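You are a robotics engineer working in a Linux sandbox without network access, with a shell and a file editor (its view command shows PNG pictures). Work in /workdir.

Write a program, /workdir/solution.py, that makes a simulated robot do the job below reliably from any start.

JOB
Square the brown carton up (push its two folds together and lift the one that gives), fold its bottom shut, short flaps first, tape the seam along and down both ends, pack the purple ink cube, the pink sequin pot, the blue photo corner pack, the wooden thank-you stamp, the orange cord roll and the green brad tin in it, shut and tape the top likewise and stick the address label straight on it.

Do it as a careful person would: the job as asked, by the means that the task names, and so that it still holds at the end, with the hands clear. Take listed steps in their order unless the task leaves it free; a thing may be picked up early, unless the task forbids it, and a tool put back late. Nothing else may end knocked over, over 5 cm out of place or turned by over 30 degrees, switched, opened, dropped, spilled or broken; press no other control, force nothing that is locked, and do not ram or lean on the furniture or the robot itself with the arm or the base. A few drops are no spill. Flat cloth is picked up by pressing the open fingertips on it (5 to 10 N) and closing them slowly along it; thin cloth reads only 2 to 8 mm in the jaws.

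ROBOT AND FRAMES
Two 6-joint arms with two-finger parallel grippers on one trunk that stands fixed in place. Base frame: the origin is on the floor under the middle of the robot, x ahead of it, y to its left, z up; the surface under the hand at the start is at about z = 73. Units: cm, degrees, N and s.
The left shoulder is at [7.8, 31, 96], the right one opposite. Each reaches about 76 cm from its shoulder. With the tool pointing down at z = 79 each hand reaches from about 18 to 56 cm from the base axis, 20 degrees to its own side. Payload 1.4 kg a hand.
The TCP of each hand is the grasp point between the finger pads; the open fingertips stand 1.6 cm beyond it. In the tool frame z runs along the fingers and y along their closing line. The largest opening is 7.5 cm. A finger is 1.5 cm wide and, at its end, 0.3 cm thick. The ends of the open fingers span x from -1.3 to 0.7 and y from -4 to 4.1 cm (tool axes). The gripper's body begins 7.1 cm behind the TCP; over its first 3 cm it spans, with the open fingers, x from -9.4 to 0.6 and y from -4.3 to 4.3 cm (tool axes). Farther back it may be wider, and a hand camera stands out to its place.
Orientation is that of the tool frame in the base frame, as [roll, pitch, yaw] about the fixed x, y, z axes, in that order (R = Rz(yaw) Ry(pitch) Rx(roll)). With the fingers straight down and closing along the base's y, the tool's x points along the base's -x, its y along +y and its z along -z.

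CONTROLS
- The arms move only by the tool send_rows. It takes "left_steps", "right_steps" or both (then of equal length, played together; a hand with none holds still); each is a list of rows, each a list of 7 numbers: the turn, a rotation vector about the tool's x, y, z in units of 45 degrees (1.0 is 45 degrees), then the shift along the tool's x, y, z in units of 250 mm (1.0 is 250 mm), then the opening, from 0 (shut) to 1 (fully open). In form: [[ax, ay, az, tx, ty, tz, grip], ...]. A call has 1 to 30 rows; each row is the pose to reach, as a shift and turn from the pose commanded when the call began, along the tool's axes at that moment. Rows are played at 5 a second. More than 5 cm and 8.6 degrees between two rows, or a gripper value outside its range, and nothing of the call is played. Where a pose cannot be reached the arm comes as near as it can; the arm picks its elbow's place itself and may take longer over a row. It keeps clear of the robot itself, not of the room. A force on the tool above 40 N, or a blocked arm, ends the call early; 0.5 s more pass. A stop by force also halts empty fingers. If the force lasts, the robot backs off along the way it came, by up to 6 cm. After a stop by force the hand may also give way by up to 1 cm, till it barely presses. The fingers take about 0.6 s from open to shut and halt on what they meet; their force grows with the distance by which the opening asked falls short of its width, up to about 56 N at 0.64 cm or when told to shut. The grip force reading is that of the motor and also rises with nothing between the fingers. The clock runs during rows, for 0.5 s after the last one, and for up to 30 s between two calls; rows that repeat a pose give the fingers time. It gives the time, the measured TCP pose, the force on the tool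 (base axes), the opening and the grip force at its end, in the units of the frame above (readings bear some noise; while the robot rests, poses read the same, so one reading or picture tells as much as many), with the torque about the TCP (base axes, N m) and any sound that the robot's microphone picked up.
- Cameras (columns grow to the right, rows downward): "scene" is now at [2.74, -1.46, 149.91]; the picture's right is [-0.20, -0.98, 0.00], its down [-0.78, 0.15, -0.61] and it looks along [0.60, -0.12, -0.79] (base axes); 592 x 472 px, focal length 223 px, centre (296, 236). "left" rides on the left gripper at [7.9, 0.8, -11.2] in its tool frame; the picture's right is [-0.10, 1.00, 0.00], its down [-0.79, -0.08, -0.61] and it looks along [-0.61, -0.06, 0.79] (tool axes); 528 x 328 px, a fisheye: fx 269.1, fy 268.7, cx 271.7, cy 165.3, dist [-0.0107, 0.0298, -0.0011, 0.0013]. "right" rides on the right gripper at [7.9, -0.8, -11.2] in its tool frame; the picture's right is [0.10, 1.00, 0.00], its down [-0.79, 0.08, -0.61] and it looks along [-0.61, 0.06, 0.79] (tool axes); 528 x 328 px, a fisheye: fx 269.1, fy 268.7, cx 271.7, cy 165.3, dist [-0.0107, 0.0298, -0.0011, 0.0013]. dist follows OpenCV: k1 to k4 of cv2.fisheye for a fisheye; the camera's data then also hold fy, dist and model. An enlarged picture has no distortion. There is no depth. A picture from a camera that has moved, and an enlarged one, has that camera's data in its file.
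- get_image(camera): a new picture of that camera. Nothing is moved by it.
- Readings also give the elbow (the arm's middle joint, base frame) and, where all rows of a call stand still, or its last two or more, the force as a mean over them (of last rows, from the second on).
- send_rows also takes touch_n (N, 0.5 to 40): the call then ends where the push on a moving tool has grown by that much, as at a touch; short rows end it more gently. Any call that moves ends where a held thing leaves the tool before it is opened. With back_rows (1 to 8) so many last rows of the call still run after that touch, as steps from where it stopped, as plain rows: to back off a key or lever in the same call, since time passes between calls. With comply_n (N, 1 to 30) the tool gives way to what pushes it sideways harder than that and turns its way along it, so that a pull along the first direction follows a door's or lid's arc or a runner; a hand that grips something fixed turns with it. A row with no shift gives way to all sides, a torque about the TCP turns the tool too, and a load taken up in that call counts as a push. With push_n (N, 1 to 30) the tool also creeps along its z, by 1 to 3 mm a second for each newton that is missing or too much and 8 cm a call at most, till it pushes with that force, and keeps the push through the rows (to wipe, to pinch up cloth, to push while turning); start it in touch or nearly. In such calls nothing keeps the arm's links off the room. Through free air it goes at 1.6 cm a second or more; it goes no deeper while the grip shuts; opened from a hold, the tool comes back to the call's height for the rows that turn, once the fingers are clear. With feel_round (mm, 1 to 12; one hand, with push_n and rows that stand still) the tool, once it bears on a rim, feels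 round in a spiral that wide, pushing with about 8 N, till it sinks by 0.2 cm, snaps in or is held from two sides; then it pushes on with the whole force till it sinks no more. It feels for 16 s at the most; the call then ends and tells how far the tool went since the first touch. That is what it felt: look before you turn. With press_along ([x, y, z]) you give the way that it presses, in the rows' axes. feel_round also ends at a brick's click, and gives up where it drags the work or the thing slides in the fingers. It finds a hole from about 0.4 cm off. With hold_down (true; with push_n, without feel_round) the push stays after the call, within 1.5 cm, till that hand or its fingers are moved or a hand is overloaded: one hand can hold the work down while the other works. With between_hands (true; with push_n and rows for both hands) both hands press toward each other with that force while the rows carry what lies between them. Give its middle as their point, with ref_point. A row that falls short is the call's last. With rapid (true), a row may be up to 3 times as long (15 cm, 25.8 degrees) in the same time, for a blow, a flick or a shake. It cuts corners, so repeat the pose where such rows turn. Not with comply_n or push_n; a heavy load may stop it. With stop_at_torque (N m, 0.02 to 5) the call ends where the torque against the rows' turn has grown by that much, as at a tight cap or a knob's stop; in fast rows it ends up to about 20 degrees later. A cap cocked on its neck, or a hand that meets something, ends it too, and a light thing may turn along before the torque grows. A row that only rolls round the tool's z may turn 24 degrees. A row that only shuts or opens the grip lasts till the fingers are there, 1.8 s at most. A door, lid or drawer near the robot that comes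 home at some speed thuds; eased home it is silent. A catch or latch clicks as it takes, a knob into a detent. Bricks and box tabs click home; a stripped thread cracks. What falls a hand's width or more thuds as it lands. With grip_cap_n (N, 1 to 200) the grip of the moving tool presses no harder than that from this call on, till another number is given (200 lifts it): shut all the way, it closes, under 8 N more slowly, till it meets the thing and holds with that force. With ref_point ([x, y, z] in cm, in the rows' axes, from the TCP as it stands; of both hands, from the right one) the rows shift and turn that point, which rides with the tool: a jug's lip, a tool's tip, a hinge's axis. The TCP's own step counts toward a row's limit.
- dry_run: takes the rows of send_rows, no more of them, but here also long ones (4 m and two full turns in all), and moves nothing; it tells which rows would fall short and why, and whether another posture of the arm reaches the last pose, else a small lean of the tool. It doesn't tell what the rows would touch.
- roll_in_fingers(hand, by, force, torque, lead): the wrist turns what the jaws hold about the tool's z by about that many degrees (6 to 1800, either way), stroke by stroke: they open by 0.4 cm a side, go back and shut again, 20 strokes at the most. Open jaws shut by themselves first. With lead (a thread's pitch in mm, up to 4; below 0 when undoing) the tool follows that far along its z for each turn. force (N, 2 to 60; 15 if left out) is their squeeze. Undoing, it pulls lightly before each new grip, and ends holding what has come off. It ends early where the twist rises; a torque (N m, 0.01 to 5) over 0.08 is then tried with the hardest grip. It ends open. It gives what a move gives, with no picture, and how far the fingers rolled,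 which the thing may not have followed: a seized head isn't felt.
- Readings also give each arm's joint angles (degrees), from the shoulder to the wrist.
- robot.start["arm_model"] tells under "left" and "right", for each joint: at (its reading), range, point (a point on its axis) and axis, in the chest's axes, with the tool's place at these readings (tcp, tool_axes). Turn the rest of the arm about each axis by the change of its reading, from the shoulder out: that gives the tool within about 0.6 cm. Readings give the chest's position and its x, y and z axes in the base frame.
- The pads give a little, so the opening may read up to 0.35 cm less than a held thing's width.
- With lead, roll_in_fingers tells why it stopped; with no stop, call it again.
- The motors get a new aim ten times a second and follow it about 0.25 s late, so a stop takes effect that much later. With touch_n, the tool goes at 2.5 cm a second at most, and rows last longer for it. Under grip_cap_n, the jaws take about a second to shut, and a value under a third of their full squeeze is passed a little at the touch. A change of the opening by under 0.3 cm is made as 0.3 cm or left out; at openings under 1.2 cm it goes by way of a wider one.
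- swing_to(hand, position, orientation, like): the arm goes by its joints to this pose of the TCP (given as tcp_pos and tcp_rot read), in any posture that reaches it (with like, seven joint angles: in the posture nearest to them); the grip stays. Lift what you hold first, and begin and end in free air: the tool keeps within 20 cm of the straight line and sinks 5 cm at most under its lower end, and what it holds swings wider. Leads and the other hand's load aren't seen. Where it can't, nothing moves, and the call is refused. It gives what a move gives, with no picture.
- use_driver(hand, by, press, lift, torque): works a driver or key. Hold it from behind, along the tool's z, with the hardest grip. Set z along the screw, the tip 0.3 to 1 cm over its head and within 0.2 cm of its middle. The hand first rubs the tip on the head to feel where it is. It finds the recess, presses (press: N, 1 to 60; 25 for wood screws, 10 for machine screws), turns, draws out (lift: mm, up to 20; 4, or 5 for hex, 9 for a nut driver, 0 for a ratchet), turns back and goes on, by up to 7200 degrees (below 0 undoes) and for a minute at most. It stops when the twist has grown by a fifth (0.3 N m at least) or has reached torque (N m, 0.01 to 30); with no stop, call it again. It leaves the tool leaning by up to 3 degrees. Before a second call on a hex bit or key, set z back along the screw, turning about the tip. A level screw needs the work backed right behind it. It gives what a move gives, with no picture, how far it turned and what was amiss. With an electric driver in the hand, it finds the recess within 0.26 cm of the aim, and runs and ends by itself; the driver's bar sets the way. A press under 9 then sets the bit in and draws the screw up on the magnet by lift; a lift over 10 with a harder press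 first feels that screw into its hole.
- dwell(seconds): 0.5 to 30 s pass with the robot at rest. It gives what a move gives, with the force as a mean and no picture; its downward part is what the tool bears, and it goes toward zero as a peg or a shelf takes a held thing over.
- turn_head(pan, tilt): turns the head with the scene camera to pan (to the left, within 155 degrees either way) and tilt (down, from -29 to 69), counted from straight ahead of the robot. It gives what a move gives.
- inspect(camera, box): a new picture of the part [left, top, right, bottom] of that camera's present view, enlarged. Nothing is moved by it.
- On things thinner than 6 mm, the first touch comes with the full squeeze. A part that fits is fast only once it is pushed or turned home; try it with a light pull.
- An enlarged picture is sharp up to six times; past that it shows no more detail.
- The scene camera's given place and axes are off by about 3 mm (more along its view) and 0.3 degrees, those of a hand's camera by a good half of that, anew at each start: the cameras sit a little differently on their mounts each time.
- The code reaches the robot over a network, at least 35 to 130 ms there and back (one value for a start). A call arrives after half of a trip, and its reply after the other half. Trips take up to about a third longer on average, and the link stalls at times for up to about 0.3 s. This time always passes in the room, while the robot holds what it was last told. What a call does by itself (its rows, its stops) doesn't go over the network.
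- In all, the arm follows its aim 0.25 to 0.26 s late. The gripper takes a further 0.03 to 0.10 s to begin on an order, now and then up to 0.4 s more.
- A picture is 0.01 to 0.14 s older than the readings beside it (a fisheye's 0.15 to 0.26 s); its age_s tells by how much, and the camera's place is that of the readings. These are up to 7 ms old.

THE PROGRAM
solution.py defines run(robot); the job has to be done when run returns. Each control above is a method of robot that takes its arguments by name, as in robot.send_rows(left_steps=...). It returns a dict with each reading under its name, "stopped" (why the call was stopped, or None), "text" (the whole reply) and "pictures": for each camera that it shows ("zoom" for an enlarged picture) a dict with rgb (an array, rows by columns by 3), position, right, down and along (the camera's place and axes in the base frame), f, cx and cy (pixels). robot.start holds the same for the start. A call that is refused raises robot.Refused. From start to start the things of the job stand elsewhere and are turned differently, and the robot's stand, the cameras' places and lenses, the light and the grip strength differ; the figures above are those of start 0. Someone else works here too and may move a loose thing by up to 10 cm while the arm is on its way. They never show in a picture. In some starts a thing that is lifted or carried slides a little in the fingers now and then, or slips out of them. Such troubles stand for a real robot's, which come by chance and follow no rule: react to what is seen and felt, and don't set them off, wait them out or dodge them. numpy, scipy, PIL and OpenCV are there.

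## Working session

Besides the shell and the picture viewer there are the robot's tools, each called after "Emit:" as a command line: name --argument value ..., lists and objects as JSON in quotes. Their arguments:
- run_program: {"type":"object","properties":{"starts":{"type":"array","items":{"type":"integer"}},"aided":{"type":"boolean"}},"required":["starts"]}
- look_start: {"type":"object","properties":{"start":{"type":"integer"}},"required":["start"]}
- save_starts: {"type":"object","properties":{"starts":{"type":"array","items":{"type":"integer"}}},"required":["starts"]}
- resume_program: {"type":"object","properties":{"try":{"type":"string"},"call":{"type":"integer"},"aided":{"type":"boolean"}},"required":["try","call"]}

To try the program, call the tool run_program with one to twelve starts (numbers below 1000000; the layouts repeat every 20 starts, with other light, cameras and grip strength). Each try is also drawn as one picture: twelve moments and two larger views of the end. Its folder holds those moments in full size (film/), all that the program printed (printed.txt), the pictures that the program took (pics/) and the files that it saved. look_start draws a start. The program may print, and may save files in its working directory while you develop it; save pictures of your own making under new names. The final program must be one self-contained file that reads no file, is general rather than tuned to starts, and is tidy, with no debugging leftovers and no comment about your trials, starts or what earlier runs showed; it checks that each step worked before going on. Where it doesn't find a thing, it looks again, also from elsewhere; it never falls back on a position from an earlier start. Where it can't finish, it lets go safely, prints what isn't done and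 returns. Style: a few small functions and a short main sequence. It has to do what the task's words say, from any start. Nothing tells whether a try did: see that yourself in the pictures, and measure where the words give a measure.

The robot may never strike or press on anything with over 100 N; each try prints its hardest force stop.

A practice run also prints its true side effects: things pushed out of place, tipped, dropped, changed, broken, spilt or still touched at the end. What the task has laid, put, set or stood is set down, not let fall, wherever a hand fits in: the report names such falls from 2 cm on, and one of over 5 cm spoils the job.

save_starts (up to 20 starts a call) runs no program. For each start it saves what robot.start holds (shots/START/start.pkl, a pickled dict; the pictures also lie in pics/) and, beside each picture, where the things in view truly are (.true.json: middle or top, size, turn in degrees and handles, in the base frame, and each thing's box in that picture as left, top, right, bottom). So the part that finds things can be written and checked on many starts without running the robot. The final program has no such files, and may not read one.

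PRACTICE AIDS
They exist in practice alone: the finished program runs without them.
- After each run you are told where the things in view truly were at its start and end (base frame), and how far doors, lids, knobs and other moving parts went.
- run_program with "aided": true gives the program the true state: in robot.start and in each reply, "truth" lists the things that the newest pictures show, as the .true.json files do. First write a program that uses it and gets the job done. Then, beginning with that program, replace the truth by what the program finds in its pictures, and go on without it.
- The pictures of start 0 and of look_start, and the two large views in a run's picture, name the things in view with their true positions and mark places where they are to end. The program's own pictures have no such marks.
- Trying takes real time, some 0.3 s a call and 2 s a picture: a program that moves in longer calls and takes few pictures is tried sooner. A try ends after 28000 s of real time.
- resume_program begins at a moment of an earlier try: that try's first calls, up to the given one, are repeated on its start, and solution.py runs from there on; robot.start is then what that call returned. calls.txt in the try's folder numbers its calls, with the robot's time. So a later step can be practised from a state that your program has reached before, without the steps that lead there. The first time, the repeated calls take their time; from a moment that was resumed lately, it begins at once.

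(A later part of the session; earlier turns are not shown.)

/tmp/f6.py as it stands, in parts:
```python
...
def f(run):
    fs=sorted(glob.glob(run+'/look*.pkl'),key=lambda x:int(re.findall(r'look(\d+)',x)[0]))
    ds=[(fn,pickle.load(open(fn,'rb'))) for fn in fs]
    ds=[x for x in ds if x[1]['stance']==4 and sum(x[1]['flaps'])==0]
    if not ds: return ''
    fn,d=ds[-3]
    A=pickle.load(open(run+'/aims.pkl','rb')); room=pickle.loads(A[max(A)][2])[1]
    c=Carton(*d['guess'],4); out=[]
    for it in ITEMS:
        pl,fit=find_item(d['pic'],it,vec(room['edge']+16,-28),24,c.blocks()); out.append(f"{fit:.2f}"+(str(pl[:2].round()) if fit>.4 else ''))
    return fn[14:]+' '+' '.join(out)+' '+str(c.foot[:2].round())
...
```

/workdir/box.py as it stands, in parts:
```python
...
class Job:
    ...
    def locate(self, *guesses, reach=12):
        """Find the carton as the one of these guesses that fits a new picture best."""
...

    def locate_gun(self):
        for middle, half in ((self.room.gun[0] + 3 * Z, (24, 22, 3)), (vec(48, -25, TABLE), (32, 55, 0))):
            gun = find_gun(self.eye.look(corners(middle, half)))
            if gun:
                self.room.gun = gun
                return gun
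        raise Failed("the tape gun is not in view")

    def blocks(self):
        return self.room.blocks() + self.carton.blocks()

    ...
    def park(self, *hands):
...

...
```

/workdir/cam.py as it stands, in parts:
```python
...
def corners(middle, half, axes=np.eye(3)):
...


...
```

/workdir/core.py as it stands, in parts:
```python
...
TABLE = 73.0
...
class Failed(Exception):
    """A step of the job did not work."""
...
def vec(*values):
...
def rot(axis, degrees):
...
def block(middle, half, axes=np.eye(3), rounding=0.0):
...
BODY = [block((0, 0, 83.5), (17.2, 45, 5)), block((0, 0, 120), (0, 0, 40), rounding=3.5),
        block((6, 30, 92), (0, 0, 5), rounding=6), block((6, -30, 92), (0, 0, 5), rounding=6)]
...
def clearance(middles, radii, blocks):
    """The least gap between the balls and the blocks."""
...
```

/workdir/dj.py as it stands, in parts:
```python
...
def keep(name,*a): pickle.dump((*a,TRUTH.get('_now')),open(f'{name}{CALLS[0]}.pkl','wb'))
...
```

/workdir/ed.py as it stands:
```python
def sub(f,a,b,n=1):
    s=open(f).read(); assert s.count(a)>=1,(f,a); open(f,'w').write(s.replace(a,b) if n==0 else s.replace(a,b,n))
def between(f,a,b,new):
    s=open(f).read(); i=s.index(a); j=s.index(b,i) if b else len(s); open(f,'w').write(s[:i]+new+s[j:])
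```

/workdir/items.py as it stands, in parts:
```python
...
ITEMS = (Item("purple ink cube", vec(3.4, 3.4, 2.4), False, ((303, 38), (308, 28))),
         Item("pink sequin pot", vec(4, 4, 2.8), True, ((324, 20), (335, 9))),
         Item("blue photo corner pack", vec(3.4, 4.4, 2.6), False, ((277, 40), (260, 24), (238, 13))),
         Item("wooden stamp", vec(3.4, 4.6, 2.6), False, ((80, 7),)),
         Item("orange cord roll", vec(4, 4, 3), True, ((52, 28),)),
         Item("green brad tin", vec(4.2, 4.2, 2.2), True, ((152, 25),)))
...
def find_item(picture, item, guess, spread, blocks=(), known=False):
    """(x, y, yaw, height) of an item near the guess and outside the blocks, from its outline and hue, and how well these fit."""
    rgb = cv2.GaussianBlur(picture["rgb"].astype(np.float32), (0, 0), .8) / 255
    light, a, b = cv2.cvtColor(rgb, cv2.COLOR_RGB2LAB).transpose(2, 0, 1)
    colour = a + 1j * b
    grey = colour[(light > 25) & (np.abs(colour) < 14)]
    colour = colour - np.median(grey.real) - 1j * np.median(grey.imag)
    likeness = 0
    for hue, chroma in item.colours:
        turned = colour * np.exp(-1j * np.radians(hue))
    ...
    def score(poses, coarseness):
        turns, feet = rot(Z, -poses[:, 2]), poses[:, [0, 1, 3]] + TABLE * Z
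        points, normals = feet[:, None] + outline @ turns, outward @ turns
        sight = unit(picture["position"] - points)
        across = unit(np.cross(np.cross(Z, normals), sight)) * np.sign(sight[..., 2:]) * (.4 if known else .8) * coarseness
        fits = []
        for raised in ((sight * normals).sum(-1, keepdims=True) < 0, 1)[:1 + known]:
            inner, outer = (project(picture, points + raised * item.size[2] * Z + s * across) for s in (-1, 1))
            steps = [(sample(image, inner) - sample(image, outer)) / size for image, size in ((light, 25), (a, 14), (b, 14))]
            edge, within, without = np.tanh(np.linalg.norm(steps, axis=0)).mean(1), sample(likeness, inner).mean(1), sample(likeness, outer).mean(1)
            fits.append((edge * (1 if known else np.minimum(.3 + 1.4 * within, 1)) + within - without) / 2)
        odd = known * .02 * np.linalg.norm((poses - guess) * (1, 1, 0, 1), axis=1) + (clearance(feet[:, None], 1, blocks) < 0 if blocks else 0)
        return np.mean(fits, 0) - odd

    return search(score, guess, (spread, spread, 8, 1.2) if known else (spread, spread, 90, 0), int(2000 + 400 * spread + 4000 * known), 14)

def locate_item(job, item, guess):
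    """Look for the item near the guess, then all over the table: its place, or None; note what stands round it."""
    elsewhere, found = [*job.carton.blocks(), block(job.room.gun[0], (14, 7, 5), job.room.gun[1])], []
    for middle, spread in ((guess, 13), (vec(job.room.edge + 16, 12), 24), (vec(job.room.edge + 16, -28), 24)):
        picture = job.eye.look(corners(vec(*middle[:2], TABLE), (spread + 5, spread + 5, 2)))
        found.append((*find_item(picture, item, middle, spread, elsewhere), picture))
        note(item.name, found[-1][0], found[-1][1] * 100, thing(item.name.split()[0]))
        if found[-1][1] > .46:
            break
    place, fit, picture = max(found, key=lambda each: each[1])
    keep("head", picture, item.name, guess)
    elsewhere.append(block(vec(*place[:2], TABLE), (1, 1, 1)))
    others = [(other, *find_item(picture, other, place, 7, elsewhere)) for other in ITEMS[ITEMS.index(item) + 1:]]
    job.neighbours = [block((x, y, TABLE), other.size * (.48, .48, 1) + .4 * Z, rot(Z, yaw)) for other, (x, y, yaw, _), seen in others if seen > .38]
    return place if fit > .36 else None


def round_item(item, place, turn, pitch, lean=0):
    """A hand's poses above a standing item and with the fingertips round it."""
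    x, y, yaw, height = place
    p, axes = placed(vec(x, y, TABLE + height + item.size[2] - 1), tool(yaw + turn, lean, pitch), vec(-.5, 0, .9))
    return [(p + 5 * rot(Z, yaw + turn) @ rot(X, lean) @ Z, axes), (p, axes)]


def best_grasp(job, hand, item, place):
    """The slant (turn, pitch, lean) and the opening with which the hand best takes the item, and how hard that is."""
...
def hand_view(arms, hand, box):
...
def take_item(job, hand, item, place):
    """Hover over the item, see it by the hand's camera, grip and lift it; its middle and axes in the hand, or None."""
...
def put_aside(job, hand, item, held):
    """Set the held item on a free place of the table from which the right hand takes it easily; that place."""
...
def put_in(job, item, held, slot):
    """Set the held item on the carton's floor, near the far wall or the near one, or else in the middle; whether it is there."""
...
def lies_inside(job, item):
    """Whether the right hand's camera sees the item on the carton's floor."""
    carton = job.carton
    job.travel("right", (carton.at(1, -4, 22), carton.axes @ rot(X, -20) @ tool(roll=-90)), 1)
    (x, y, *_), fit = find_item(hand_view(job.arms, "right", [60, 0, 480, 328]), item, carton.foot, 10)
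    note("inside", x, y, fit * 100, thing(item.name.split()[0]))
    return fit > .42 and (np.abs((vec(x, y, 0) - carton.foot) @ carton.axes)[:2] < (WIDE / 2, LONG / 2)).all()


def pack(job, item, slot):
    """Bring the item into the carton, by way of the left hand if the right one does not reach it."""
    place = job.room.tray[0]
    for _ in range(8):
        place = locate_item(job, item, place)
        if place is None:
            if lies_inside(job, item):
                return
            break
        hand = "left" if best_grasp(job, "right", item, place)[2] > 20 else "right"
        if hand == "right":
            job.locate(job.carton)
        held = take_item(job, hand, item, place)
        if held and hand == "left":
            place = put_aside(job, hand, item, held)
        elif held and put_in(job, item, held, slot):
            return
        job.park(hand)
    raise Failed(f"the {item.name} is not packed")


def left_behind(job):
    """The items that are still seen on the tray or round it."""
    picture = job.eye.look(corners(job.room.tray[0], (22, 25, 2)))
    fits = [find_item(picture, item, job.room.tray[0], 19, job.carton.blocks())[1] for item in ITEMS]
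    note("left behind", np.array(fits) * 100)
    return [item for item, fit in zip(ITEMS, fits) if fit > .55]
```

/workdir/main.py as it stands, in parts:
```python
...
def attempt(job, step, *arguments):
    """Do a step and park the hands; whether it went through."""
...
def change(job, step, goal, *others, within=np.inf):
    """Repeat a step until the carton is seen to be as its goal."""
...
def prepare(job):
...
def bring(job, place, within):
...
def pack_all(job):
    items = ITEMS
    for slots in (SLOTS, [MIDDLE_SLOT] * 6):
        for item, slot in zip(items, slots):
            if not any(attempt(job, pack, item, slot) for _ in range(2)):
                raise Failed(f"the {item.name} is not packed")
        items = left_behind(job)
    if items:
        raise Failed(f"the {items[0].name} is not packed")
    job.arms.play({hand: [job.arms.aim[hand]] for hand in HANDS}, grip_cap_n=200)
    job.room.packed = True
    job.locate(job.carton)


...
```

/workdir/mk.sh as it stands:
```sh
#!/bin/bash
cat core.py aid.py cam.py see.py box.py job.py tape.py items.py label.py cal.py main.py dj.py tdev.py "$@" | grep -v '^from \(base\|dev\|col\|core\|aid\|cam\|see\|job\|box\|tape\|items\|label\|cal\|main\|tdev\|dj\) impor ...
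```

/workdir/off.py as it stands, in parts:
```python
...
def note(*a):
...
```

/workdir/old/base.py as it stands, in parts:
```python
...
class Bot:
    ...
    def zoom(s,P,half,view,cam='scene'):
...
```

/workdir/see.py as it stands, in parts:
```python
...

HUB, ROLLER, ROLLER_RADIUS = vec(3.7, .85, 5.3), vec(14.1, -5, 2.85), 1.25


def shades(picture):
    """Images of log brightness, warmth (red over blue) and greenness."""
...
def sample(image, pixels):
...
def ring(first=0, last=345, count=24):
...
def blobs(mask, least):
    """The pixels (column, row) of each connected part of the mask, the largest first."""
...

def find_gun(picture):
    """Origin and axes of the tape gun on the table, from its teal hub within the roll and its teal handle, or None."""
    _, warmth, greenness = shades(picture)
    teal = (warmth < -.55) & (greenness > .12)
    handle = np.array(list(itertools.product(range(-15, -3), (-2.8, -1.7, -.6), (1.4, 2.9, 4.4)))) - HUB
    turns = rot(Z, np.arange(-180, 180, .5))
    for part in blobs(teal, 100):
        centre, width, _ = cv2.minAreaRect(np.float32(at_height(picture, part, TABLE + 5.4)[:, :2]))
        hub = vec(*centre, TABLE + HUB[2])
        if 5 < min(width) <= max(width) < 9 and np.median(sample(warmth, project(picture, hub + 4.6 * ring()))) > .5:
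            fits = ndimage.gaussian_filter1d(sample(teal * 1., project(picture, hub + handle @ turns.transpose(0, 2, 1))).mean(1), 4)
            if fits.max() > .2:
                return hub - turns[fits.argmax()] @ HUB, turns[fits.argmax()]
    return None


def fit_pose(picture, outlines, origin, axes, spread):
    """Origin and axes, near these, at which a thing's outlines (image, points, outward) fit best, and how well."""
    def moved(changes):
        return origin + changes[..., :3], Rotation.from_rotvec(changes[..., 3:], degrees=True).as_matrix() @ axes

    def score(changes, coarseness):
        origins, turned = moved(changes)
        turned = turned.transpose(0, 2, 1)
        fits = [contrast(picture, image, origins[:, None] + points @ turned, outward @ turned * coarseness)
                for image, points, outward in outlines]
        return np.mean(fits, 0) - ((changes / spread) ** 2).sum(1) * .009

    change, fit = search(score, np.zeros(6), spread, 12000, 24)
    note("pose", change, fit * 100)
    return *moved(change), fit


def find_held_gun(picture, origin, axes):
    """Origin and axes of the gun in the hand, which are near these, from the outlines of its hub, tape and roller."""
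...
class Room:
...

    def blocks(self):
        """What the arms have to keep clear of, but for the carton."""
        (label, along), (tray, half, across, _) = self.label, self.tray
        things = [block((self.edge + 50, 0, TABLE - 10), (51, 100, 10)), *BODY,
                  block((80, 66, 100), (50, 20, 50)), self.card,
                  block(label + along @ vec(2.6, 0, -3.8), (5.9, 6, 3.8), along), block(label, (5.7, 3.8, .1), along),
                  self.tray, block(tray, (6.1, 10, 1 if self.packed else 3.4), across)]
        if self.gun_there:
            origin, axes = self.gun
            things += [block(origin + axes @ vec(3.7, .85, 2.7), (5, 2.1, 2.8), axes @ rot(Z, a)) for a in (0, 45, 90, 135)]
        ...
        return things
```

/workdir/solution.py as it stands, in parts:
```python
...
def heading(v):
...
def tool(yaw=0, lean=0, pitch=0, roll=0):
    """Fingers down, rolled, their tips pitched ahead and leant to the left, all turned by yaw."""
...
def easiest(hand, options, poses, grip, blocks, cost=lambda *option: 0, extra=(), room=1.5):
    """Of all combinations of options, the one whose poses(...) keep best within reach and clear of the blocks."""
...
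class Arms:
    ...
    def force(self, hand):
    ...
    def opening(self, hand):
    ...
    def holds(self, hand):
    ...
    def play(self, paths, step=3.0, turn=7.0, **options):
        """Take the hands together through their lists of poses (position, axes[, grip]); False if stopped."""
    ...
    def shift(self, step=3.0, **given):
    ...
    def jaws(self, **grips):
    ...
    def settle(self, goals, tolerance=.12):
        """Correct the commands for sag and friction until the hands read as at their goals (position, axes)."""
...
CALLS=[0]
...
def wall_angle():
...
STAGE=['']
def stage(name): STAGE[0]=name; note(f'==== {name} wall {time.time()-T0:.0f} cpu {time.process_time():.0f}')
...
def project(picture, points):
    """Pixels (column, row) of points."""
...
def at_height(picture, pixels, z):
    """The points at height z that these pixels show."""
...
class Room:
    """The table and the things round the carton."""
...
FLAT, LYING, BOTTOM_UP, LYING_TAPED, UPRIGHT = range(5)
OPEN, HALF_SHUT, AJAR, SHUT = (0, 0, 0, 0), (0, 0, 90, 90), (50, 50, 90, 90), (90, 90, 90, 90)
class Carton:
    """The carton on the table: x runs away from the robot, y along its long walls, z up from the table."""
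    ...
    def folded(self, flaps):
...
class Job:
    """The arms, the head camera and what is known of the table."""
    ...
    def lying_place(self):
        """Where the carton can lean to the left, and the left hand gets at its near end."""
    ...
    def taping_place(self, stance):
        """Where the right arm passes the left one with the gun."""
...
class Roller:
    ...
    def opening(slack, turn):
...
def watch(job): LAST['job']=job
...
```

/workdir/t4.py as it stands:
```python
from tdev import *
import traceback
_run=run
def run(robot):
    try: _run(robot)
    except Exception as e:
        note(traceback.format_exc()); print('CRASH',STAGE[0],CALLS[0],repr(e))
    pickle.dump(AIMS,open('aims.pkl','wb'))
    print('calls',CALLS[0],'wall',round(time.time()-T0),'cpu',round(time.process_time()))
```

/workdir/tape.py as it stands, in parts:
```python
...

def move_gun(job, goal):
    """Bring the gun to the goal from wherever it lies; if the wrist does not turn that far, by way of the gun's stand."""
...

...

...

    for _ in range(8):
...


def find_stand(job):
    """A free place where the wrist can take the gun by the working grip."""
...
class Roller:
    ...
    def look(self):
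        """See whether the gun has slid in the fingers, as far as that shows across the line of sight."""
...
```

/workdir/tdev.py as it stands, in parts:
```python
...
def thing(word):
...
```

```bash
cd /workdir && python3 - <<'E'
from ed import *
between('see.py','    def blocks(self):\n        """What the arms',None,'''    def things(self):
        """The card, the label on its feeder and the tape gun, unless it is in the hand."""
        (label, along), (origin, axes) = self.label, self.gun
        things = [self.card, block(label + along @ vec(2.6, 0, -3.8), (5.9, 6, 3.8), along), block(label, (5.7, 3.8, .1), along)]
        if self.gun_there:
            things += [block(origin + axes @ vec(3.7, .85, 2.7), (5, 2.1, 2.8), axes @ rot(Z, a)) for a in (0, 45, 90, 135)]
            things += [block(origin + axes @ vec(-8.9, -1.7, 2.9), (6.5, 1.2, 1.7), axes),
                       block(origin + axes @ vec(12, -2.5, 2.8), (4.5, 1.5, 2.8), axes @ rot(Z, -55))]
        return things

    def blocks(self):
        """What the arms have to keep clear of, but for the carton: the table first."""
        tray, _, across, _ = self.tray
        return [block((self.edge + 50, 0, TABLE - 10), (51, 100, 10)), *BODY, block((80, 66, 100), (50, 20, 50)),
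                self.tray, block(tray, (6.1, 10, 1 if self.packed else 3.4), across), *self.things()]
''')
sub('items.py','''        odd = known * .02 * np.linalg.norm((poses - guess) * (1, 1, 0, 1), axis=1) + (clearance(feet[:, None], 1, blocks) < 0 if blocks else 0)
        return np.mean(fits, 0) - odd
''','''        line_of_sight = feet[:, None] + sight[:, :1] * vec(0, 3, 6, 12, 18, 24)[:, None]
        hidden = clearance(line_of_sight, 1, blocks) < 0 if blocks else 0
        return np.mean(fits, 0) - hidden - known * .02 * np.linalg.norm((poses - guess) * (1, 1, 0, 1), axis=1)
''')
sub('items.py','near the guess and outside the blocks, from','near the guess and not behind the blocks, from')
between('items.py','def locate_item','def round_item','''def locate_item(job, item, guess):
    """Look for the item near the guess, then all over the table: its place and fit; note what stands round it."""
    room, found = job.room, []
    elsewhere = [*job.carton.blocks(), *room.things(), block((room.edge - 50, 0, TABLE), (49, 100, .5))]
    for middle, spread in ((guess, 13), (vec(room.edge + 16, 12), 24), (vec(room.edge + 16, -28), 24)):
        picture = job.eye.look(corners(vec(*middle[:2], TABLE), (spread + 5, spread + 5, 2)))
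        found += [(*find_item(picture, item, middle, each, elsewhere), picture) for each in (2, spread)]
        note(item.name, *[x for f in found[-2:] for x in (f[0], f[1] * 100)], thing(item.name.split()[0]))
        keep("head", picture, item.name, middle)
        if max(fit for _, fit, _ in found) > .46:
            break
    place, fit, picture = max(found, key=lambda each: each[1])
    elsewhere.append(block(vec(*place[:2], TABLE), (1, 1, 0)))
    others = [(other, *find_item(picture, other, place, 7, elsewhere)) for other in ITEMS[ITEMS.index(item) + 1:]]
    job.neighbours = [block((x, y, TABLE), other.size * (.48, .48, 1) + .4 * Z, rot(Z, yaw)) for other, (x, y, yaw, _), seen in others if seen > .38]
    return place, fit


''')
between('items.py','def pack(job',None,'''def pack(job, item, slot):
    """Bring the item into the carton, by way of the left hand if the right one does not reach it."""
    place = job.room.tray[0]
    for _ in range(8):
        place, fit = locate_item(job, item, place)
        if fit < .44 and lies_inside(job, item):
            return
        if fit < .3:
            break
        hand = "left" if best_grasp(job, "right", item, place)[2] > 20 else "right"
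        if hand == "right":
            job.locate(job.carton)
        held = take_item(job, hand, item, place)
        if held and hand == "left":
            place = put_aside(job, hand, item, held)
        elif held and put_in(job, item, held, slot):
            return
        job.park(hand)
    raise Failed(f"the {item.name} is not packed")


def left_behind(job, item):
    """Whether the item is still seen outside the carton."""
    fit = locate_item(job, item, job.room.tray[0])[1]
    return fit > .58 or fit > .42 and not lies_inside(job, item)
''')
sub('items.py','''    note("inside", x, y, fit * 100, thing(item.name.split()[0]))
''','''    note("inside", x, y, fit * 100, thing(item.name.split()[0]))
    job.park("right")
''')
sub('items.py','''    (x, y, *_), fit = find_item(hand_view(job.arms, "right", [60, 0, 480, 328]), item, carton.foot, 10)
''','''    picture = hand_view(job.arms, "right", [60, 0, 480, 328])
    keep("inside", picture, item.name, carton.foot)
    (x, y, *_), fit = find_item(picture, item, carton.foot, 9)
''')
sub('main.py','        items = left_behind(job)\n','        items = [item for item in ITEMS if left_behind(job, item)]\n')
E
./mk.sh t4.py; cd /tmp; sed -i "s/c.blocks()); out.append/c.blocks()+R.things()+[block((R.edge - 50, 0, TABLE), (49, 100, .5))]); out.append/; s/    c=Carton(\*d\['guess'\],4); out=\[\]/    c=Carton(*d['guess'],4); out=[]; n=int(re.findall(r'look(\\\\d+)',fn)[0]); R=Room.__new__(Room); R.__dict__=pickle.loads(A[n][2])[1]/" f6.py; python3 f6.py; grep -n "job.blocks()\[:1\]\|blocks\[1:\]" /workdir/*.py | grep -v solution | head
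```

```text
103_start1/look538.pkl 0.07 0.06 0.09 0.26 0.07 0.06 [ 43. -25.]
103_start16/look443.pkl 0.08 0.07 0.07 0.18 0.08 0.07 [ 42. -25.]
105_start25/look537.pkl 0.07 0.07 0.12 0.29 0.07 0.07 [ 43. -25.]
105_start36/look576.pkl 0.07 0.07 0.11 0.25 0.07 0.06 [ 43. -25.]
107_start23/look489.pkl 0.07 0.06 0.14 0.30 0.07 0.07 [ 43. -25.]
107_start37/look492.pkl 0.07 0.06 0.07 0.20 0.07 0.06 [ 43. -25.]
107_start40/look560.pkl 0.08 0.07 0.25 0.39 0.08 0.07 [ 48. -25.]
107_start42/look556.pkl 0.06 0.06 0.12 0.29 0.07 0.06 [ 48. -25.]
109_start44/look540.pkl 0.08 0.07 0.12 0.23 0.07 0.07 [ 43. -25.]
109_start46/look520.pkl 0.08 0.09 0.19 0.52[ 41. -49.] 0.22 0.09 [ 43. -25.]
109_start51/look577.pkl 0.08 0.07 0.15 0.32 0.07 0.07 [ 43. -26.]
109_start54/look540.pkl 0.11 0.06 0.07 0.30 0.07 0.06 [ 44. -25.]
109_start55/look555.pkl 0.07 0.07 0.07 0.27 0.07 0.07 [ 43. -25.]
109_start59/look560.pkl 0.08 0.07 0.04 0.24 0.08 0.07 [ 45. -25.]
/workdir/items.py:156:    spots = np.array([spot for spot in spots if clearance(vec((*spot, TABLE)), 3, blocks[1:]) > .6] or spots)
/workdir/tape.py:72:        place, grip, lean = easiest("right", (range(len(places)), grips, range(-30, 31, 10)), poses, .8, job.blocks()[:1] + job.carton.blocks(), cost)
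```

```bash
cd /workdir && grep -l "tape gun is not in view\|tape gun does not get" runs/*/printed.txt; cat runs/109_start44/pics/712_zoom.json | head -c 600; python3 - <<'E'
from ed import *
between('see.py','def find_gun(picture)','def fit_pose','''def find_gun(picture):
    """Origin and axes of the tape gun on the table, from its teal hub within the roll and its teal handle, or None."""
    _, warmth, greenness = shades(picture)
    teal = (warmth < -.55) & (greenness > .12)
    handle = np.array(list(itertools.product(range(-15, -3), (-2.8, -1.7, -.6), (1.4, 2.9, 4.4)))) - HUB
    turns = rot(Z, np.arange(-180, 180, .5))
    for part in blobs(teal, 100):
        centre, width, _ = cv2.minAreaRect(np.float32(at_height(picture, part, TABLE + 5.4)[:, :2]))
        hub = vec(*centre, TABLE + HUB[2])
        if 5 < min(width) <= max(width) < 9 and np.median(sample(warmth, project(picture, hub + 4.6 * ring()))) > .5:
            fits = ndimage.gaussian_filter1d(sample(teal * 1., project(picture, hub + handle @ turns.transpose(0, 2, 1))).mean(1), 4)
            if fits.max() > .2:
                return hub - turns[fits.argmax()] @ HUB, turns[fits.argmax()]
    return None


def find_overturned_gun(picture):
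    """Origin and axes of the gun with its plate up, from the teal end of its handle and the roll in line with that, or None."""
    light, warmth, greenness = shades(picture)
    orange, near_roll = (warmth > .75) & (light > 3.9), np.concatenate([18 * X + radius * ring() for radius in (2.5, 5, 7)])
    best, most = None, .1
    for part in blobs((warmth < -.55) & (greenness > .12), 60):
        points = at_height(picture, part, TABLE + HANDLE_END[2])
        middle = points.mean(0)
        for axes in rot(Z, heading(np.linalg.svd(points - middle, full_matrices=False)[2][0]) + vec(0, 180)):
            first, last = np.percentile((points - middle) @ axes @ X, (3, 97))
            share = sample(orange * 1., project(picture, middle + (first * X + near_roll) @ axes.T)).mean() * min(last - first, 8) / 8
            if 5.5 < last - first < 16 and share > most:
                over = axes @ rot(X, 180)
                best, most = (middle + (first + 2.6) * axes @ X - over @ HANDLE_END, over), share
    return best


''')
sub('see.py','vec(14.1, -5, 2.85), 1.25\n','vec(14.1, -5, 2.85), 1.25\nHANDLE_END = vec(-13, -1.7, 2.8)\n')
between('box.py','    def locate_gun','    def blocks(self):\n        return self.room.blocks()','''    def locate_gun(self):
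        views = (self.room.gun[0] + 3 * Z, (24, 22, 3)), (vec(48, -25, TABLE), (32, 55, 0))
        for find, view in itertools.product((find_gun, find_overturned_gun), views):
            gun = find(self.eye.look(corners(*view)))
            if gun:
                self.room.gun = gun
                return gun
        raise Failed("the tape gun is not in view")

''')
E
./mk.sh t4.py; cd /tmp; cat > f7.py <<'E'
import pickle,sys,glob,json
sys.path.insert(0,'/workdir')
from solution import *
def load(fn):
    j=json.load(open(fn[:-4]+'.json')); d={k:(np.array(v,float) if isinstance(v,list) else v) for k,v in j.items()}
    d['rgb']=cv2.imread(fn)[...,::-1]; return d
for run in sys.argv[1:]:
  for fn in sorted(glob.glob(f'/workdir/runs/{run}/pics/*zoom.png'),key=lambda x:int(x.split('/')[-1].split('_')[0]))[-4:]:
    p=load(fn); g=find_gun(p); o=find_overturned_gun(p)
    print(fn[14:],g and (g[0],heading(g[1]@X)),o and (o[0],heading(o[1]@X)))
E
python3 f7.py 109_start44 101_start1 101_start5 107_start40
```

```text
runs/079_start1/printed.txt
runs/100_start17/printed.txt
runs/100_start5/printed.txt
runs/107_start40/printed.txt
runs/109_start44/printed.txt
{"position": [2.36, -1.86, 149.55], "right": [-0.2578, -0.9662, 0.0], "down": [-0.7923, 0.2114, -0.5723], "along": [0.553, -0.1475, -0.82], "f": 749.8, "cx": -172.6, "cy": 196.9, "age_s": 0.053}109_start44/pics/712_zoom.png None (array([ 44.52, -70.92,  78.6 ]), np.float64(146.129630876991))
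109_start44/pics/713_zoom.png None (array([ 44.43, -70.95,  78.6 ]), np.float64(146.62462975333696))
109_start44/pics/714_zoom.png None (array([ 44.52, -70.92,  78.6 ]), np.float64(146.14620575644628))
109_start44/pics/715_zoom.png None (array([ 44.44, -70.93,  78.6 ]), np.float64(146.54184592143574))
101_start1/pics/445_zoom.png None None
101_start1/pics/446_zoom.png (array([ 53.59, -64.5 ,  73.  ]), np.float64(122.0)) (array([ 57.39, -63.52,  78.6 ]), np.float64(120.51018929458169))
101_start1/pics/449_zoom.png (array([ 53.46, -64.63,  73.  ]), np.float64(119.5)) (array([ 43.44, -72.53,  78.6 ]), np.float64(-129.30690086538561))
101_start1/pics/450_zoom.png (array([ 53.59, -64.5 ,  73.  ]), np.float64(122.0)) (array([ 57.38, -63.49,  78.6 ]), np.float64(120.40543620364313))
101_start5/pics/355_zoom.png None None
101_start5/pics/398_zoom.png None None
101_start5/pics/440_zoom.png (array([ 51.28, -65.68,  73.  ]), np.float64(71.00000000000001)) None
101_start5/pics/441_zoom.png (array([ 53.3 , -65.54,  73.  ]), np.float64(105.00000000000001)) (array([ 57.35, -65.41,  78.6 ]), np.float64(102.06934858062915))
107_start40/pics/1289_zoom.png None None
107_start40/pics/1290_zoom.png None None
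107_start40/pics/1291_zoom.png None None
107_start40/pics/1292_zoom.png None None
```

```bash
cd /workdir && python3 - <<'E'
from ed import *
sub('tape.py','def move_gun(job, goal):','''def turn_gun_over(job):
    """Lift the overturned gun loosely by its handle's end, so that it swings nose down, and lay it on its plate."""
    arms, (origin, axes), blocks = job.arms, job.room.gun, job.blocks()[:1] + job.carton.blocks()
    stand, leans = job.gun_stand, range(-30, 31, 10)

    def taking(roll, pitch, lean, ahead):
        grip = tool(heading(axes @ X), lean, pitch, roll)
        shifts = -6 * grip @ Z, -.4 * Z, ahead / 3 * axes @ X + 16 * Z, ahead * axes @ X + 29 * Z
        return [(origin + axes @ HANDLE_END + shift, grip) for shift in shifts]

    roll, *slant = easiest("right", ((0, 180), range(-48, 49, 8), leans, (0, 10, 20)), taking, .8, blocks,
                           lambda roll, pitch, lean, ahead: abs(pitch) / 4 + 2 * abs(lean) - ahead / 5)

    def laying(turn, ahead, lean):
        along = stand[1] @ rot(Z, turn)
        return [(stand[0] + along @ (HANDLE_END + (x, 0, z)), along @ tool(0, side, pitch, 180 - roll))
                for x, z, side, pitch in ((ahead, 29, lean, -25), (ahead, 29, lean, 35), (0, 18, 0, 35), (0, 3, 0, 35), (0, 0, 0, 35))]

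    above, down, *lift = taking(roll, *slant)
    hanging, *lower, lying = laying(*easiest("right", (range(-120, 121, 15), (0, 6, 12), leans), laying, 0, blocks,
                                             lambda turn, ahead, lean: abs(turn) / 3 + abs(lean)))
    job.travel("right", above, .8)
    arms.settle({"right": above})
    arms.shift(1.5, right=down[0] - above[0], touch_n=15)
    arms.play({"right": [(*arms.aim["right"], 0)] * 7}, grip_cap_n=12)
    note("end", arms.opening("right"), thing("tape gun"))
    for pose in lift:
        if arms.holds("right"):
            arms.play({"right": [pose]}, 1.2)
            note("lift", arms.opening("right"), arms.force("right"), thing("tape gun"))
    if arms.holds("right"):
        arms.travel("right", hanging, 0, [block(origin, (100, 100, 20))])
        note("hang", arms.opening("right"), arms.force("right"), thing("tape gun"))
    arms.play({"right": [arms.aim["right"]] * 7}, grip_cap_n=200)
    for pose in lower:
        if arms.holds("right"):
            arms.play({"right": [pose]}, 1.2, 5)
            note("lower", arms.opening("right"), arms.force("right"), thing("tape gun"))
    if arms.holds("right"):
        arms.play({"right": [lying]}, .5, touch_n=15)
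        job.room.gun = stand
    arms.jaws(right=.8)
    arms.shift(1.5, right=7 * Z)
    note("laid", thing("tape gun"))
    job.park("right")


def move_gun(job, goal):''')
sub('tape.py','''            return
        place, grip, lean = easiest(''','''            return
        if axes[2, 2] < 0:
            turn_gun_over(job)
            continue
        place, grip, lean = easiest(''')
sub('main.py','''    for _ in range(8):
        if job.carton.flaps == AJAR:
            bring(job, job.taping_place(stance), 3)
        move_gun(job, job.gun_stand)
        done = attempt(job, hold_and_tape)
''','''    for _ in range(8):
        move_gun(job, job.gun_stand)
        if job.carton.flaps == AJAR:
            bring(job, job.taping_place(stance), 3)
        done = attempt(job, hold_and_tape)
        move_gun(job, job.gun_stand)
''')
E
cat > g9.py <<'E'
from tdev import *
import traceback
def run(robot):
    job=Job(robot); watch(job)
    try:
        prepare(job)
        stage('flip'); job.locate_gun()
        o,R=job.room.gun; over=R@rot(X,180); job.room.gun=(o+R@HANDLE_END-over@HANDLE_END,over)
        turn_gun_over(job)
        stage('recover'); move_gun(job,job.gun_stand)
        print('gun',thing('tape gun'))
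        job.locate(job.carton)
        stage('pop')
        change(job, square_up, job.lying_place())
        print('tries',job.tries,'wall',wall_angle())
    except Exception as e:
        note(traceback.format_exc()); print('CRASH',STAGE[0],CALLS[0],repr(e))
E
./mk.sh g9.py; cat > /tmp/o9.py <<'E'
import sys; sys.path.insert(0,'/workdir')
import solution as S
from solution import *
S.note=lambda *a: print(*a) if a[0]=='easiest' else None
class A:
    aim={'right':(np.zeros(3),np.eye(3))}
    def __getattr__(s,n): return lambda *a,**k: False
class J(Job):
    def __init__(s): s.arms=A()
    def travel(s,*a): pass
    def park(s,*a): pass
for r in (0,4,6):
    j=J(); j.room=Room.__new__(Room); x=pickle.load(open(f'/workdir/rooms/r{r}.pkl','rb')); j.room.__dict__=x if isinstance(x,dict) else x.__dict__
    j.room.gun_there=True; j.room.packed=True
    j.carton=Carton(j.room.edge+18,-17,0,FLAT); j.gun_stand=find_stand(j); j.carton=j.taping_place(UPRIGHT).folded(AJAR)
    for x,y,yaw in ((44.4,-70.9,149),(45,-60,30),(53,-64,120),(50,-55,-90),(45,-60,-150),(55,-50,-20),(50,-55,90)):
        print('--',r,x,y,yaw); j.room.gun=(vec(x,y,78.6),rot(Z,yaw)@rot(X,180)); turn_gun_over(j)
E
cd /tmp; python3 o9.py 2>&1 | paste - - - | sed 's/easiest right//g' | cut -c1-200
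```

```text
Traceback (most recent call last):	  File "/tmp/o9.py", line 15, in <module>	    j.carton=Carton(j.room.edge+18,-17,0,FLAT); j.gun_stand=find_stand(j); j.carton=j.taping_place(UPRIGHT).folded(AJAR)
```

```bash
cd /tmp; grep -n "rooms" /workdir/off.py | head -3; sed -i 's/j.room=Room.__new__(Room); x=pickle.load(\(.*\)); j.room.__dict__=.*$/j.room=Room.__new__(Room); x=pickle.load(\1); x=x[0] if isinstance(x,tuple) else x; j.room.__dict__=(x.get("room",x) if isinstance(x,dict) else x.__dict__)/' o9.py; python3 -c "
import sys; sys.path.insert(0,'/workdir')
from solution import *
x=pickle.load(open('/workdir/rooms/r0.pkl','rb')); print(type(x), x.keys() if isinstance(x,dict) else x)"; python3 o9.py 2>&1 | paste - - - | sed 's/easiest right//g' | cut -c1-200
```

```text
87:    d=pickle.load(open(f'rooms/r{i}.pkl','rb')); J=Fake(); J.arms=A=FakeArms(); J.room=Room(d['pic']); J.truth=d['truth']; J.pic=d['pic']; J.eye=FakeEye(); J.gun_home=J.gun_stand=J.room.gun
<class 'dict'> dict_keys(['room', 'pic', 'truth'])
 (8, -64, 25) margin 20.0 gap 16.6	-- 0 44.4 -70.9 149	 (180, -48, 30, 20) margin 6.0 gap 1.7
 (-120, 0, 30) margin -1.0 gap 4.1	-- 0 45 -60 30	 (180, 40, 0, 20) margin 9.0 gap 4.8
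 (-120, 0, 30) margin -1.0 gap 4.1	-- 0 53 -64 120	 (180, -48, -30, 20) margin 6.0 gap 1.7
 (-120, 0, 30) margin -1.0 gap 4.1	-- 0 50 -55 -90	 (0, -8, 30, 0) margin 22.0 gap 2.1
 (0, 0, -30) margin 1.0 gap 5.5	-- 0 45 -60 -150	 (180, -24, 20, 20) margin 16.0 gap 3.2
 (-120, 0, 30) margin -1.0 gap 4.1	-- 0 55 -50 -20	 (0, 24, 0, 0) margin 19.0 gap 4.7
 (0, 0, -30) margin 1.0 gap 5.5	-- 0 50 -55 90	 (180, -40, -10, 20) margin 16.0 gap 3.6
 (-120, 0, 30) margin -1.0 gap 4.1	 (8, -64, 25) margin 27.0 gap 17.7	-- 4 44.4 -70.9 149
 (180, -48, 30, 20) margin 6.0 gap 1.7	 (-15, 0, -30) margin 9.0 gap 6.6	-- 4 45 -60 30
 (180, 40, 0, 20) margin 9.0 gap 1.3	 (-15, 0, -30) margin 9.0 gap 6.6	-- 4 53 -64 120
 (180, -48, -30, 20) margin 6.0 gap 1.7	 (-15, 0, -30) margin 9.0 gap 6.6	-- 4 50 -55 -90
 (0, 8, 20, 0) margin 11.0 gap 1.4	 (0, 0, -20) margin 0.0 gap 5.5	-- 4 45 -60 -150
 (180, -24, 20, 20) margin 16.0 gap 3.2	 (-15, 0, -30) margin 9.0 gap 6.6	-- 4 55 -50 -20
 (0, 24, 0, 0) margin 19.0 gap 4.7	 (0, 0, -20) margin 0.0 gap 5.5	-- 4 50 -55 90
 (180, -40, -10, 20) margin 16.0 gap 3.6	 (-15, 0, -30) margin 9.0 gap 6.6	 (8, -64, 25) margin 21.0 gap 17.5
-- 6 44.4 -70.9 149	 (180, -48, 30, 20) margin 6.0 gap 1.7	 (-15, 0, -20) margin 12.0 gap 6.6
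-- 6 45 -60 30	 (180, 24, -10, 10) margin 9.0 gap 2.2	 (-15, 0, -20) margin 12.0 gap 6.6
-- 6 53 -64 120	 (180, -48, -30, 20) margin 6.0 gap 1.7	 (-15, 0, -20) margin 12.0 gap 6.6
-- 6 50 -55 -90	 (0, 8, 20, 0) margin 11.0 gap 1.4	 (-15, 0, -20) margin 14.0 gap 6.7
-- 6 45 -60 -150	 (180, -24, 20, 20) margin 16.0 gap 3.2	 (-15, 0, -20) margin 12.0 gap 6.6
-- 6 55 -50 -20	 (0, 24, 0, 0) margin 19.0 gap 4.7	 (-15, 0, -20) margin 14.0 gap 6.7
-- 6 50 -55 90	 (180, -40, -10, 20) margin 16.0 gap 3.6	 (-15, 0, -20) margin 12.0 gap 6.6
```

```bash
cd /workdir && python3 - <<'E'
from ed import *
between('tape.py','def turn_gun_over(job):','def move_gun','''def turn_gun_over(job):
    """Lift the overturned gun loosely by its handle's end, so that it swings nose down, and lay it on its plate."""
    arms, (origin, axes), stand = job.arms, job.room.gun, job.gun_stand
    end, yaw, blocks = origin + axes @ HANDLE_END, heading(axes @ X), job.blocks()[:1] + job.carton.blocks()

    def taking(roll, pitch, lean, turn, x, y):
        grip, high = tool(yaw, lean, pitch, roll), vec(job.room.edge + x, y, end[2] + 28)
        poses = [(end + shift, grip) for shift in (-6 * grip @ Z, -.4 * Z, (high - end) * (.3, .3, .4))]
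        return poses + [(high, tool(yaw + turn, 0, pitch, roll)) for pitch in (30, -30)]

    options = (0, 180), range(-48, 49, 12), range(-30, 31, 10), range(-90, 91, 30), (1, 8, 15), (-46, -54)
    roll, *slant = easiest("right", options, taking, .8, blocks,
                           lambda roll, pitch, lean, turn, x, y: abs(pitch) / 4 + 2 * abs(lean) + abs(turn) / 5 - x + y)

    def laying(turn, pitch, y):
        along = stand[1] @ rot(Z, turn)
        return [(stand[0] + along @ HANDLE_END + (0, y, z), along @ tool(0, 0, pitch, 180 - roll)) for z in (22, 3, 0)]

    above, down, lifted, hanging, tilted = taking(roll, *slant)
    over, low, lying = laying(*easiest("right", (range(-90, 91, 15), (30, 40, 50), (0, 5, 10)), laying, 0, blocks,
                                       lambda turn, pitch, y: abs(turn) / 3 + pitch / 5 + y))
    job.travel("right", above, .8)
    arms.settle({"right": above})
    arms.shift(1.5, right=down[0] - above[0], touch_n=15)
    arms.play({"right": [(*arms.aim["right"], 0)] * 7}, grip_cap_n=12)
    note("end", arms.opening("right"), thing("tape gun"))
    for pose in (lifted, hanging):
        if arms.holds("right"):
            arms.play({"right": [pose]}, 1.2, 4)
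            note("lift", arms.opening("right"), arms.force("right"), thing("tape gun"))
    arms.play({"right": [arms.aim["right"]] * 7}, grip_cap_n=200)
    if arms.holds("right"):
        arms.play({"right": [tilted]}, 1.2, 4)
        note("tilted", arms.opening("right"), arms.force("right"), thing("tape gun"))
        arms.travel("right", over, 0, [block(origin, (100, 100, 14))])
        note("over", arms.opening("right"), arms.force("right"), thing("tape gun"))
        arms.play({"right": [low]}, 1.2)
        note("low", arms.opening("right"), arms.force("right"), thing("tape gun"))
        arms.play({"right": [lying]}, .5, touch_n=15)
        job.room.gun = stand
    arms.jaws(right=.8)
    arms.shift(1.5, right=7 * Z)
    note("laid", thing("tape gun"))
    job.park("right")


''')
E
./mk.sh g9.py; cd /tmp;  python3 o9.py 2>&1 | grep -v "(8, -64" | paste - - - | sed 's/easiest right//g' | cut -c1-200
```

```text
-- 0 44.4 -70.9 149	 (180, -48, 10, 90, 1, -46) margin -11.0 gap 2.3	 (-15, 40, 0) margin 19.0 gap 6.7
-- 0 45 -60 30	 (0, 0, 0, 30, 1, -46) margin -10.0 gap 4.9	 (-15, 30, 0) margin 16.0 gap 6.7
-- 0 53 -64 120	 (180, -48, -10, -60, 1, -46) margin -12.0 gap 2.3	 (-15, 40, 0) margin 19.0 gap 6.7
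-- 0 50 -55 -90	 (180, -12, 0, -30, 1, -46) margin -10.0 gap 1.6	 (-15, 40, 0) margin 19.0 gap 6.7
-- 0 45 -60 -150	 (180, -24, 0, 30, 1, -46) margin -10.0 gap 4.7	 (-15, 40, 0) margin 19.0 gap 6.7
-- 0 55 -50 -20	 (0, 0, 0, -90, 1, -46) margin -13.0 gap 4.8	 (-15, 30, 0) margin 16.0 gap 6.7
-- 0 50 -55 90	 (0, -12, 0, -30, 1, -46) margin -10.0 gap 4.1	 (-15, 30, 0) margin 16.0 gap 6.7
-- 4 44.4 -70.9 149	 (180, -48, 20, -90, 1, -46) margin -6.0 gap 2.2	 (-15, 40, 0) margin 14.0 gap 6.7
-- 4 45 -60 30	 (180, 0, 0, 30, 1, -46) margin -6.0 gap 4.8	 (-15, 40, 0) margin 14.0 gap 6.7
-- 4 53 -64 120	 (180, -48, -20, -60, 1, -46) margin -6.0 gap 2.2	 (-15, 40, 0) margin 14.0 gap 6.7
-- 4 50 -55 -90	 (0, 0, 0, -30, 1, -46) margin -6.0 gap 4.8	 (-15, 30, 0) margin 15.0 gap 6.7
-- 4 45 -60 -150	 (0, -12, 0, 30, 1, -46) margin -6.0 gap 4.1	 (-15, 30, 0) margin 15.0 gap 6.7
-- 4 55 -50 -20	 (0, 0, 0, -90, 1, -46) margin -11.0 gap 4.8	 (-15, 30, 0) margin 15.0 gap 6.7
-- 4 50 -55 90	 (180, -24, 0, -30, 1, -46) margin -6.0 gap 4.7	 (-15, 40, 0) margin 14.0 gap 6.7
-- 6 44.4 -70.9 149	 (180, -48, 20, 60, 1, -54) margin -5.0 gap 2.2	 (-30, 30, 0) margin 18.0 gap 7.0
-- 6 45 -60 30	 (0, 0, 0, 0, 1, -54) margin -5.0 gap 4.8	 (-30, 30, 0) margin 21.0 gap 7.2
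-- 6 53 -64 120	 (180, -48, -20, 90, 1, -54) margin -5.0 gap 2.2	 (-30, 30, 0) margin 18.0 gap 7.0
-- 6 50 -55 -90	 (180, 0, 0, -60, 1, -54) margin -5.0 gap 2.7	 (-30, 30, 0) margin 18.0 gap 7.0
-- 6 45 -60 -150	 (180, -36, 0, 0, 1, -54) margin -5.0 gap 4.4	 (-30, 30, 0) margin 18.0 gap 7.0
-- 6 55 -50 -20	 (0, 0, 0, 60, 8, -54) margin -7.0 gap 4.8	 (-30, 30, 0) margin 21.0 gap 7.2
-- 6 50 -55 90	 (0, -24, 0, -30, 15, -46) margin -7.0 gap 2.9	 (-30, 30, 0) margin 21.0 gap 7.2
```

```bash
cd /workdir && python3 - <<'E'
from ed import *
between('tape.py','    def taking(roll, pitch, lean, turn','    job.travel("right", above, .8)\n    arms.settle({"right": above})\n    arms.shift(1.5, right=down[0] - above[0], touch_n=15)','''    def taking(roll, pitch, lean, turn, swing, side, x, y):
        grip, high = tool(yaw, lean, pitch, roll), vec(job.room.edge + x, y, end[2] + 28)
        half = end + (high - end) * (.4, .4, .5), tool(yaw + turn / 3, (lean + side) / 2, (pitch + swing) / 2, roll)
        return [(end - 6 * grip @ Z, grip), (end - .4 * Z, grip), half, (high, tool(yaw + turn, side, swing, roll))]

    def cost(roll, pitch, lean, turn, swing, side, x, y):
        return abs(pitch) / 4 + 2 * abs(lean) + abs(turn) / 5 + abs(swing - 30) / 2 + 2 * abs(side) - x + y

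    options = (0, 180), range(-48, 49, 16), range(-30, 31, 15), range(-90, 91, 45), (-20, 10, 25, 40), (-12, 0, 12), (3, 12), (-46, -54)
    roll, *slant = easiest("right", options, taking, .8, blocks, cost)

    def laying(turn, pitch, y):
        along = stand[1] @ rot(Z, turn)
        return [(stand[0] + along @ HANDLE_END + (0, y, z), along @ tool(0, 0, each, 180 - roll))
                for z, each in ((23, 58 - slant[3]), (13, 58 - slant[3]), (3, pitch), (0, pitch))]

    above, down, lifted, hanging = taking(roll, *slant)
    over, *lower, lying = laying(*easiest("right", (range(-90, 91, 15), (20, 35, 50), (0, 5, 10)), laying, 0, blocks,
                                          lambda turn, pitch, y: abs(turn) / 3 + pitch / 5 + y))
''')
sub('tape.py','''        arms.play({"right": [tilted]}, 1.2, 4)
        note("tilted", arms.opening("right"), arms.force("right"), thing("tape gun"))
        arms.travel("right", over, 0, [block(origin, (100, 100, 14))])
''','''        arms.travel("right", over, 0, [block(origin, (100, 100, 16))])
''')
sub('tape.py','arms.play({"right": [low]}, 1.2)','arms.play({"right": lower}, 1.2, 4)')
E
./mk.sh g9.py; cd /tmp;  time python3 o9.py 2>&1 | grep -v "(8, -64" | paste - - - | sed 's/easiest right//g' | cut -c1-200
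```

```text
-- 0 44.4 -70.9 149	 (180, -48, 30, 0, -20, 0, 3, -54) margin 6.0 gap 1.7	 (-30, 20, 0) margin 24.0 gap 6.8
-- 0 45 -60 30	 (0, 0, 0, 0, 40, 0, 12, -46) margin 20.0 gap 4.9	 (-15, 20, 0) margin 9.0 gap 6.6
-- 0 53 -64 120	 (180, -48, -30, 0, -20, 0, 3, -54) margin 6.0 gap 1.7	 (-30, 20, 0) margin 24.0 gap 6.8
-- 0 50 -55 -90	 (180, -16, 0, 0, 40, 0, 12, -54) margin 10.0 gap 2.2	 (-45, 20, 0) margin 20.0 gap 6.5
-- 0 45 -60 -150	 (180, -48, 0, 45, 25, 12, 3, -54) margin 16.0 gap 2.3	 (-30, 20, 0) margin 29.0 gap 6.8
-- 0 55 -50 -20	 (0, 0, 0, 0, 40, 0, 12, -54) margin 32.0 gap 4.8	 (-15, 20, 0) margin 9.0 gap 6.6
-- 0 50 -55 90	 (180, -32, 0, 45, -20, 0, 3, -54) margin 12.0 gap 4.5	 (-30, 20, 0) margin 24.0 gap 6.8
-- 4 44.4 -70.9 149	 (180, -48, 30, 0, -20, 0, 12, -54) margin 6.0 gap 1.7	 (-30, 20, 0) margin 15.0 gap 6.8
-- 4 45 -60 30	 (180, 0, 0, 0, 40, 0, 12, -54) margin 16.0 gap 4.8	 (-30, 20, 0) margin 15.0 gap 6.8
-- 4 53 -64 120	 (180, -48, -30, 0, -20, 0, 12, -54) margin 6.0 gap 1.7	 (-30, 20, 0) margin 15.0 gap 6.8
-- 4 50 -55 -90	 (0, 0, 0, 0, 40, 0, 12, -54) margin 16.0 gap 4.8	 (-15, 20, 5) margin 15.0 gap 6.6
-- 4 45 -60 -150	 (180, -48, 0, 45, 25, 0, 3, -54) margin 9.0 gap 2.3	 (-30, 20, 0) margin 26.0 gap 6.8
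-- 4 55 -50 -20	 (0, 0, 0, 0, 25, 0, 12, -54) margin 18.0 gap 4.8	 (-15, 20, 0) margin 14.0 gap 6.6
-- 4 50 -55 90	 (180, -32, 0, 45, -20, 0, 3, -54) margin 18.0 gap 4.5	 (-30, 20, 0) margin 15.0 gap 6.8
-- 6 44.4 -70.9 149	 (180, -48, 30, 0, -20, 0, 12, -54) margin 6.0 gap 1.7	 (-45, 20, 0) margin 12.0 gap 6.5
-- 6 45 -60 30	 (0, 0, 0, -45, 25, 0, 12, -54) margin 21.0 gap 4.8	 (-30, 20, 0) margin 19.0 gap 7.1
-- 6 53 -64 120	 (180, -48, -30, 0, -20, 0, 12, -54) margin 6.0 gap 1.7	 (-45, 20, 0) margin 12.0 gap 6.5
-- 6 50 -55 -90	 (0, 0, 0, 0, 25, 0, 12, -54) margin 15.0 gap 4.8	 (-30, 20, 0) margin 19.0 gap 7.1
-- 6 45 -60 -150	 (180, -48, 0, 45, 25, 0, 12, -54) margin 11.0 gap 2.3	 (-30, 20, 0) margin 17.0 gap 6.8
-- 6 55 -50 -20	 (0, 0, 0, 0, 25, 0, 12, -54) margin 23.0 gap 4.8	 (-30, 20, 0) margin 19.0 gap 7.1
-- 6 50 -55 90	 (180, -32, 0, -90, 25, 0, 3, -54) margin 13.0 gap 4.5	 (-30, 20, 0) margin 17.0 gap 6.8
real	0m44.473s
user	0m44.715s
sys	0m1.419s
```

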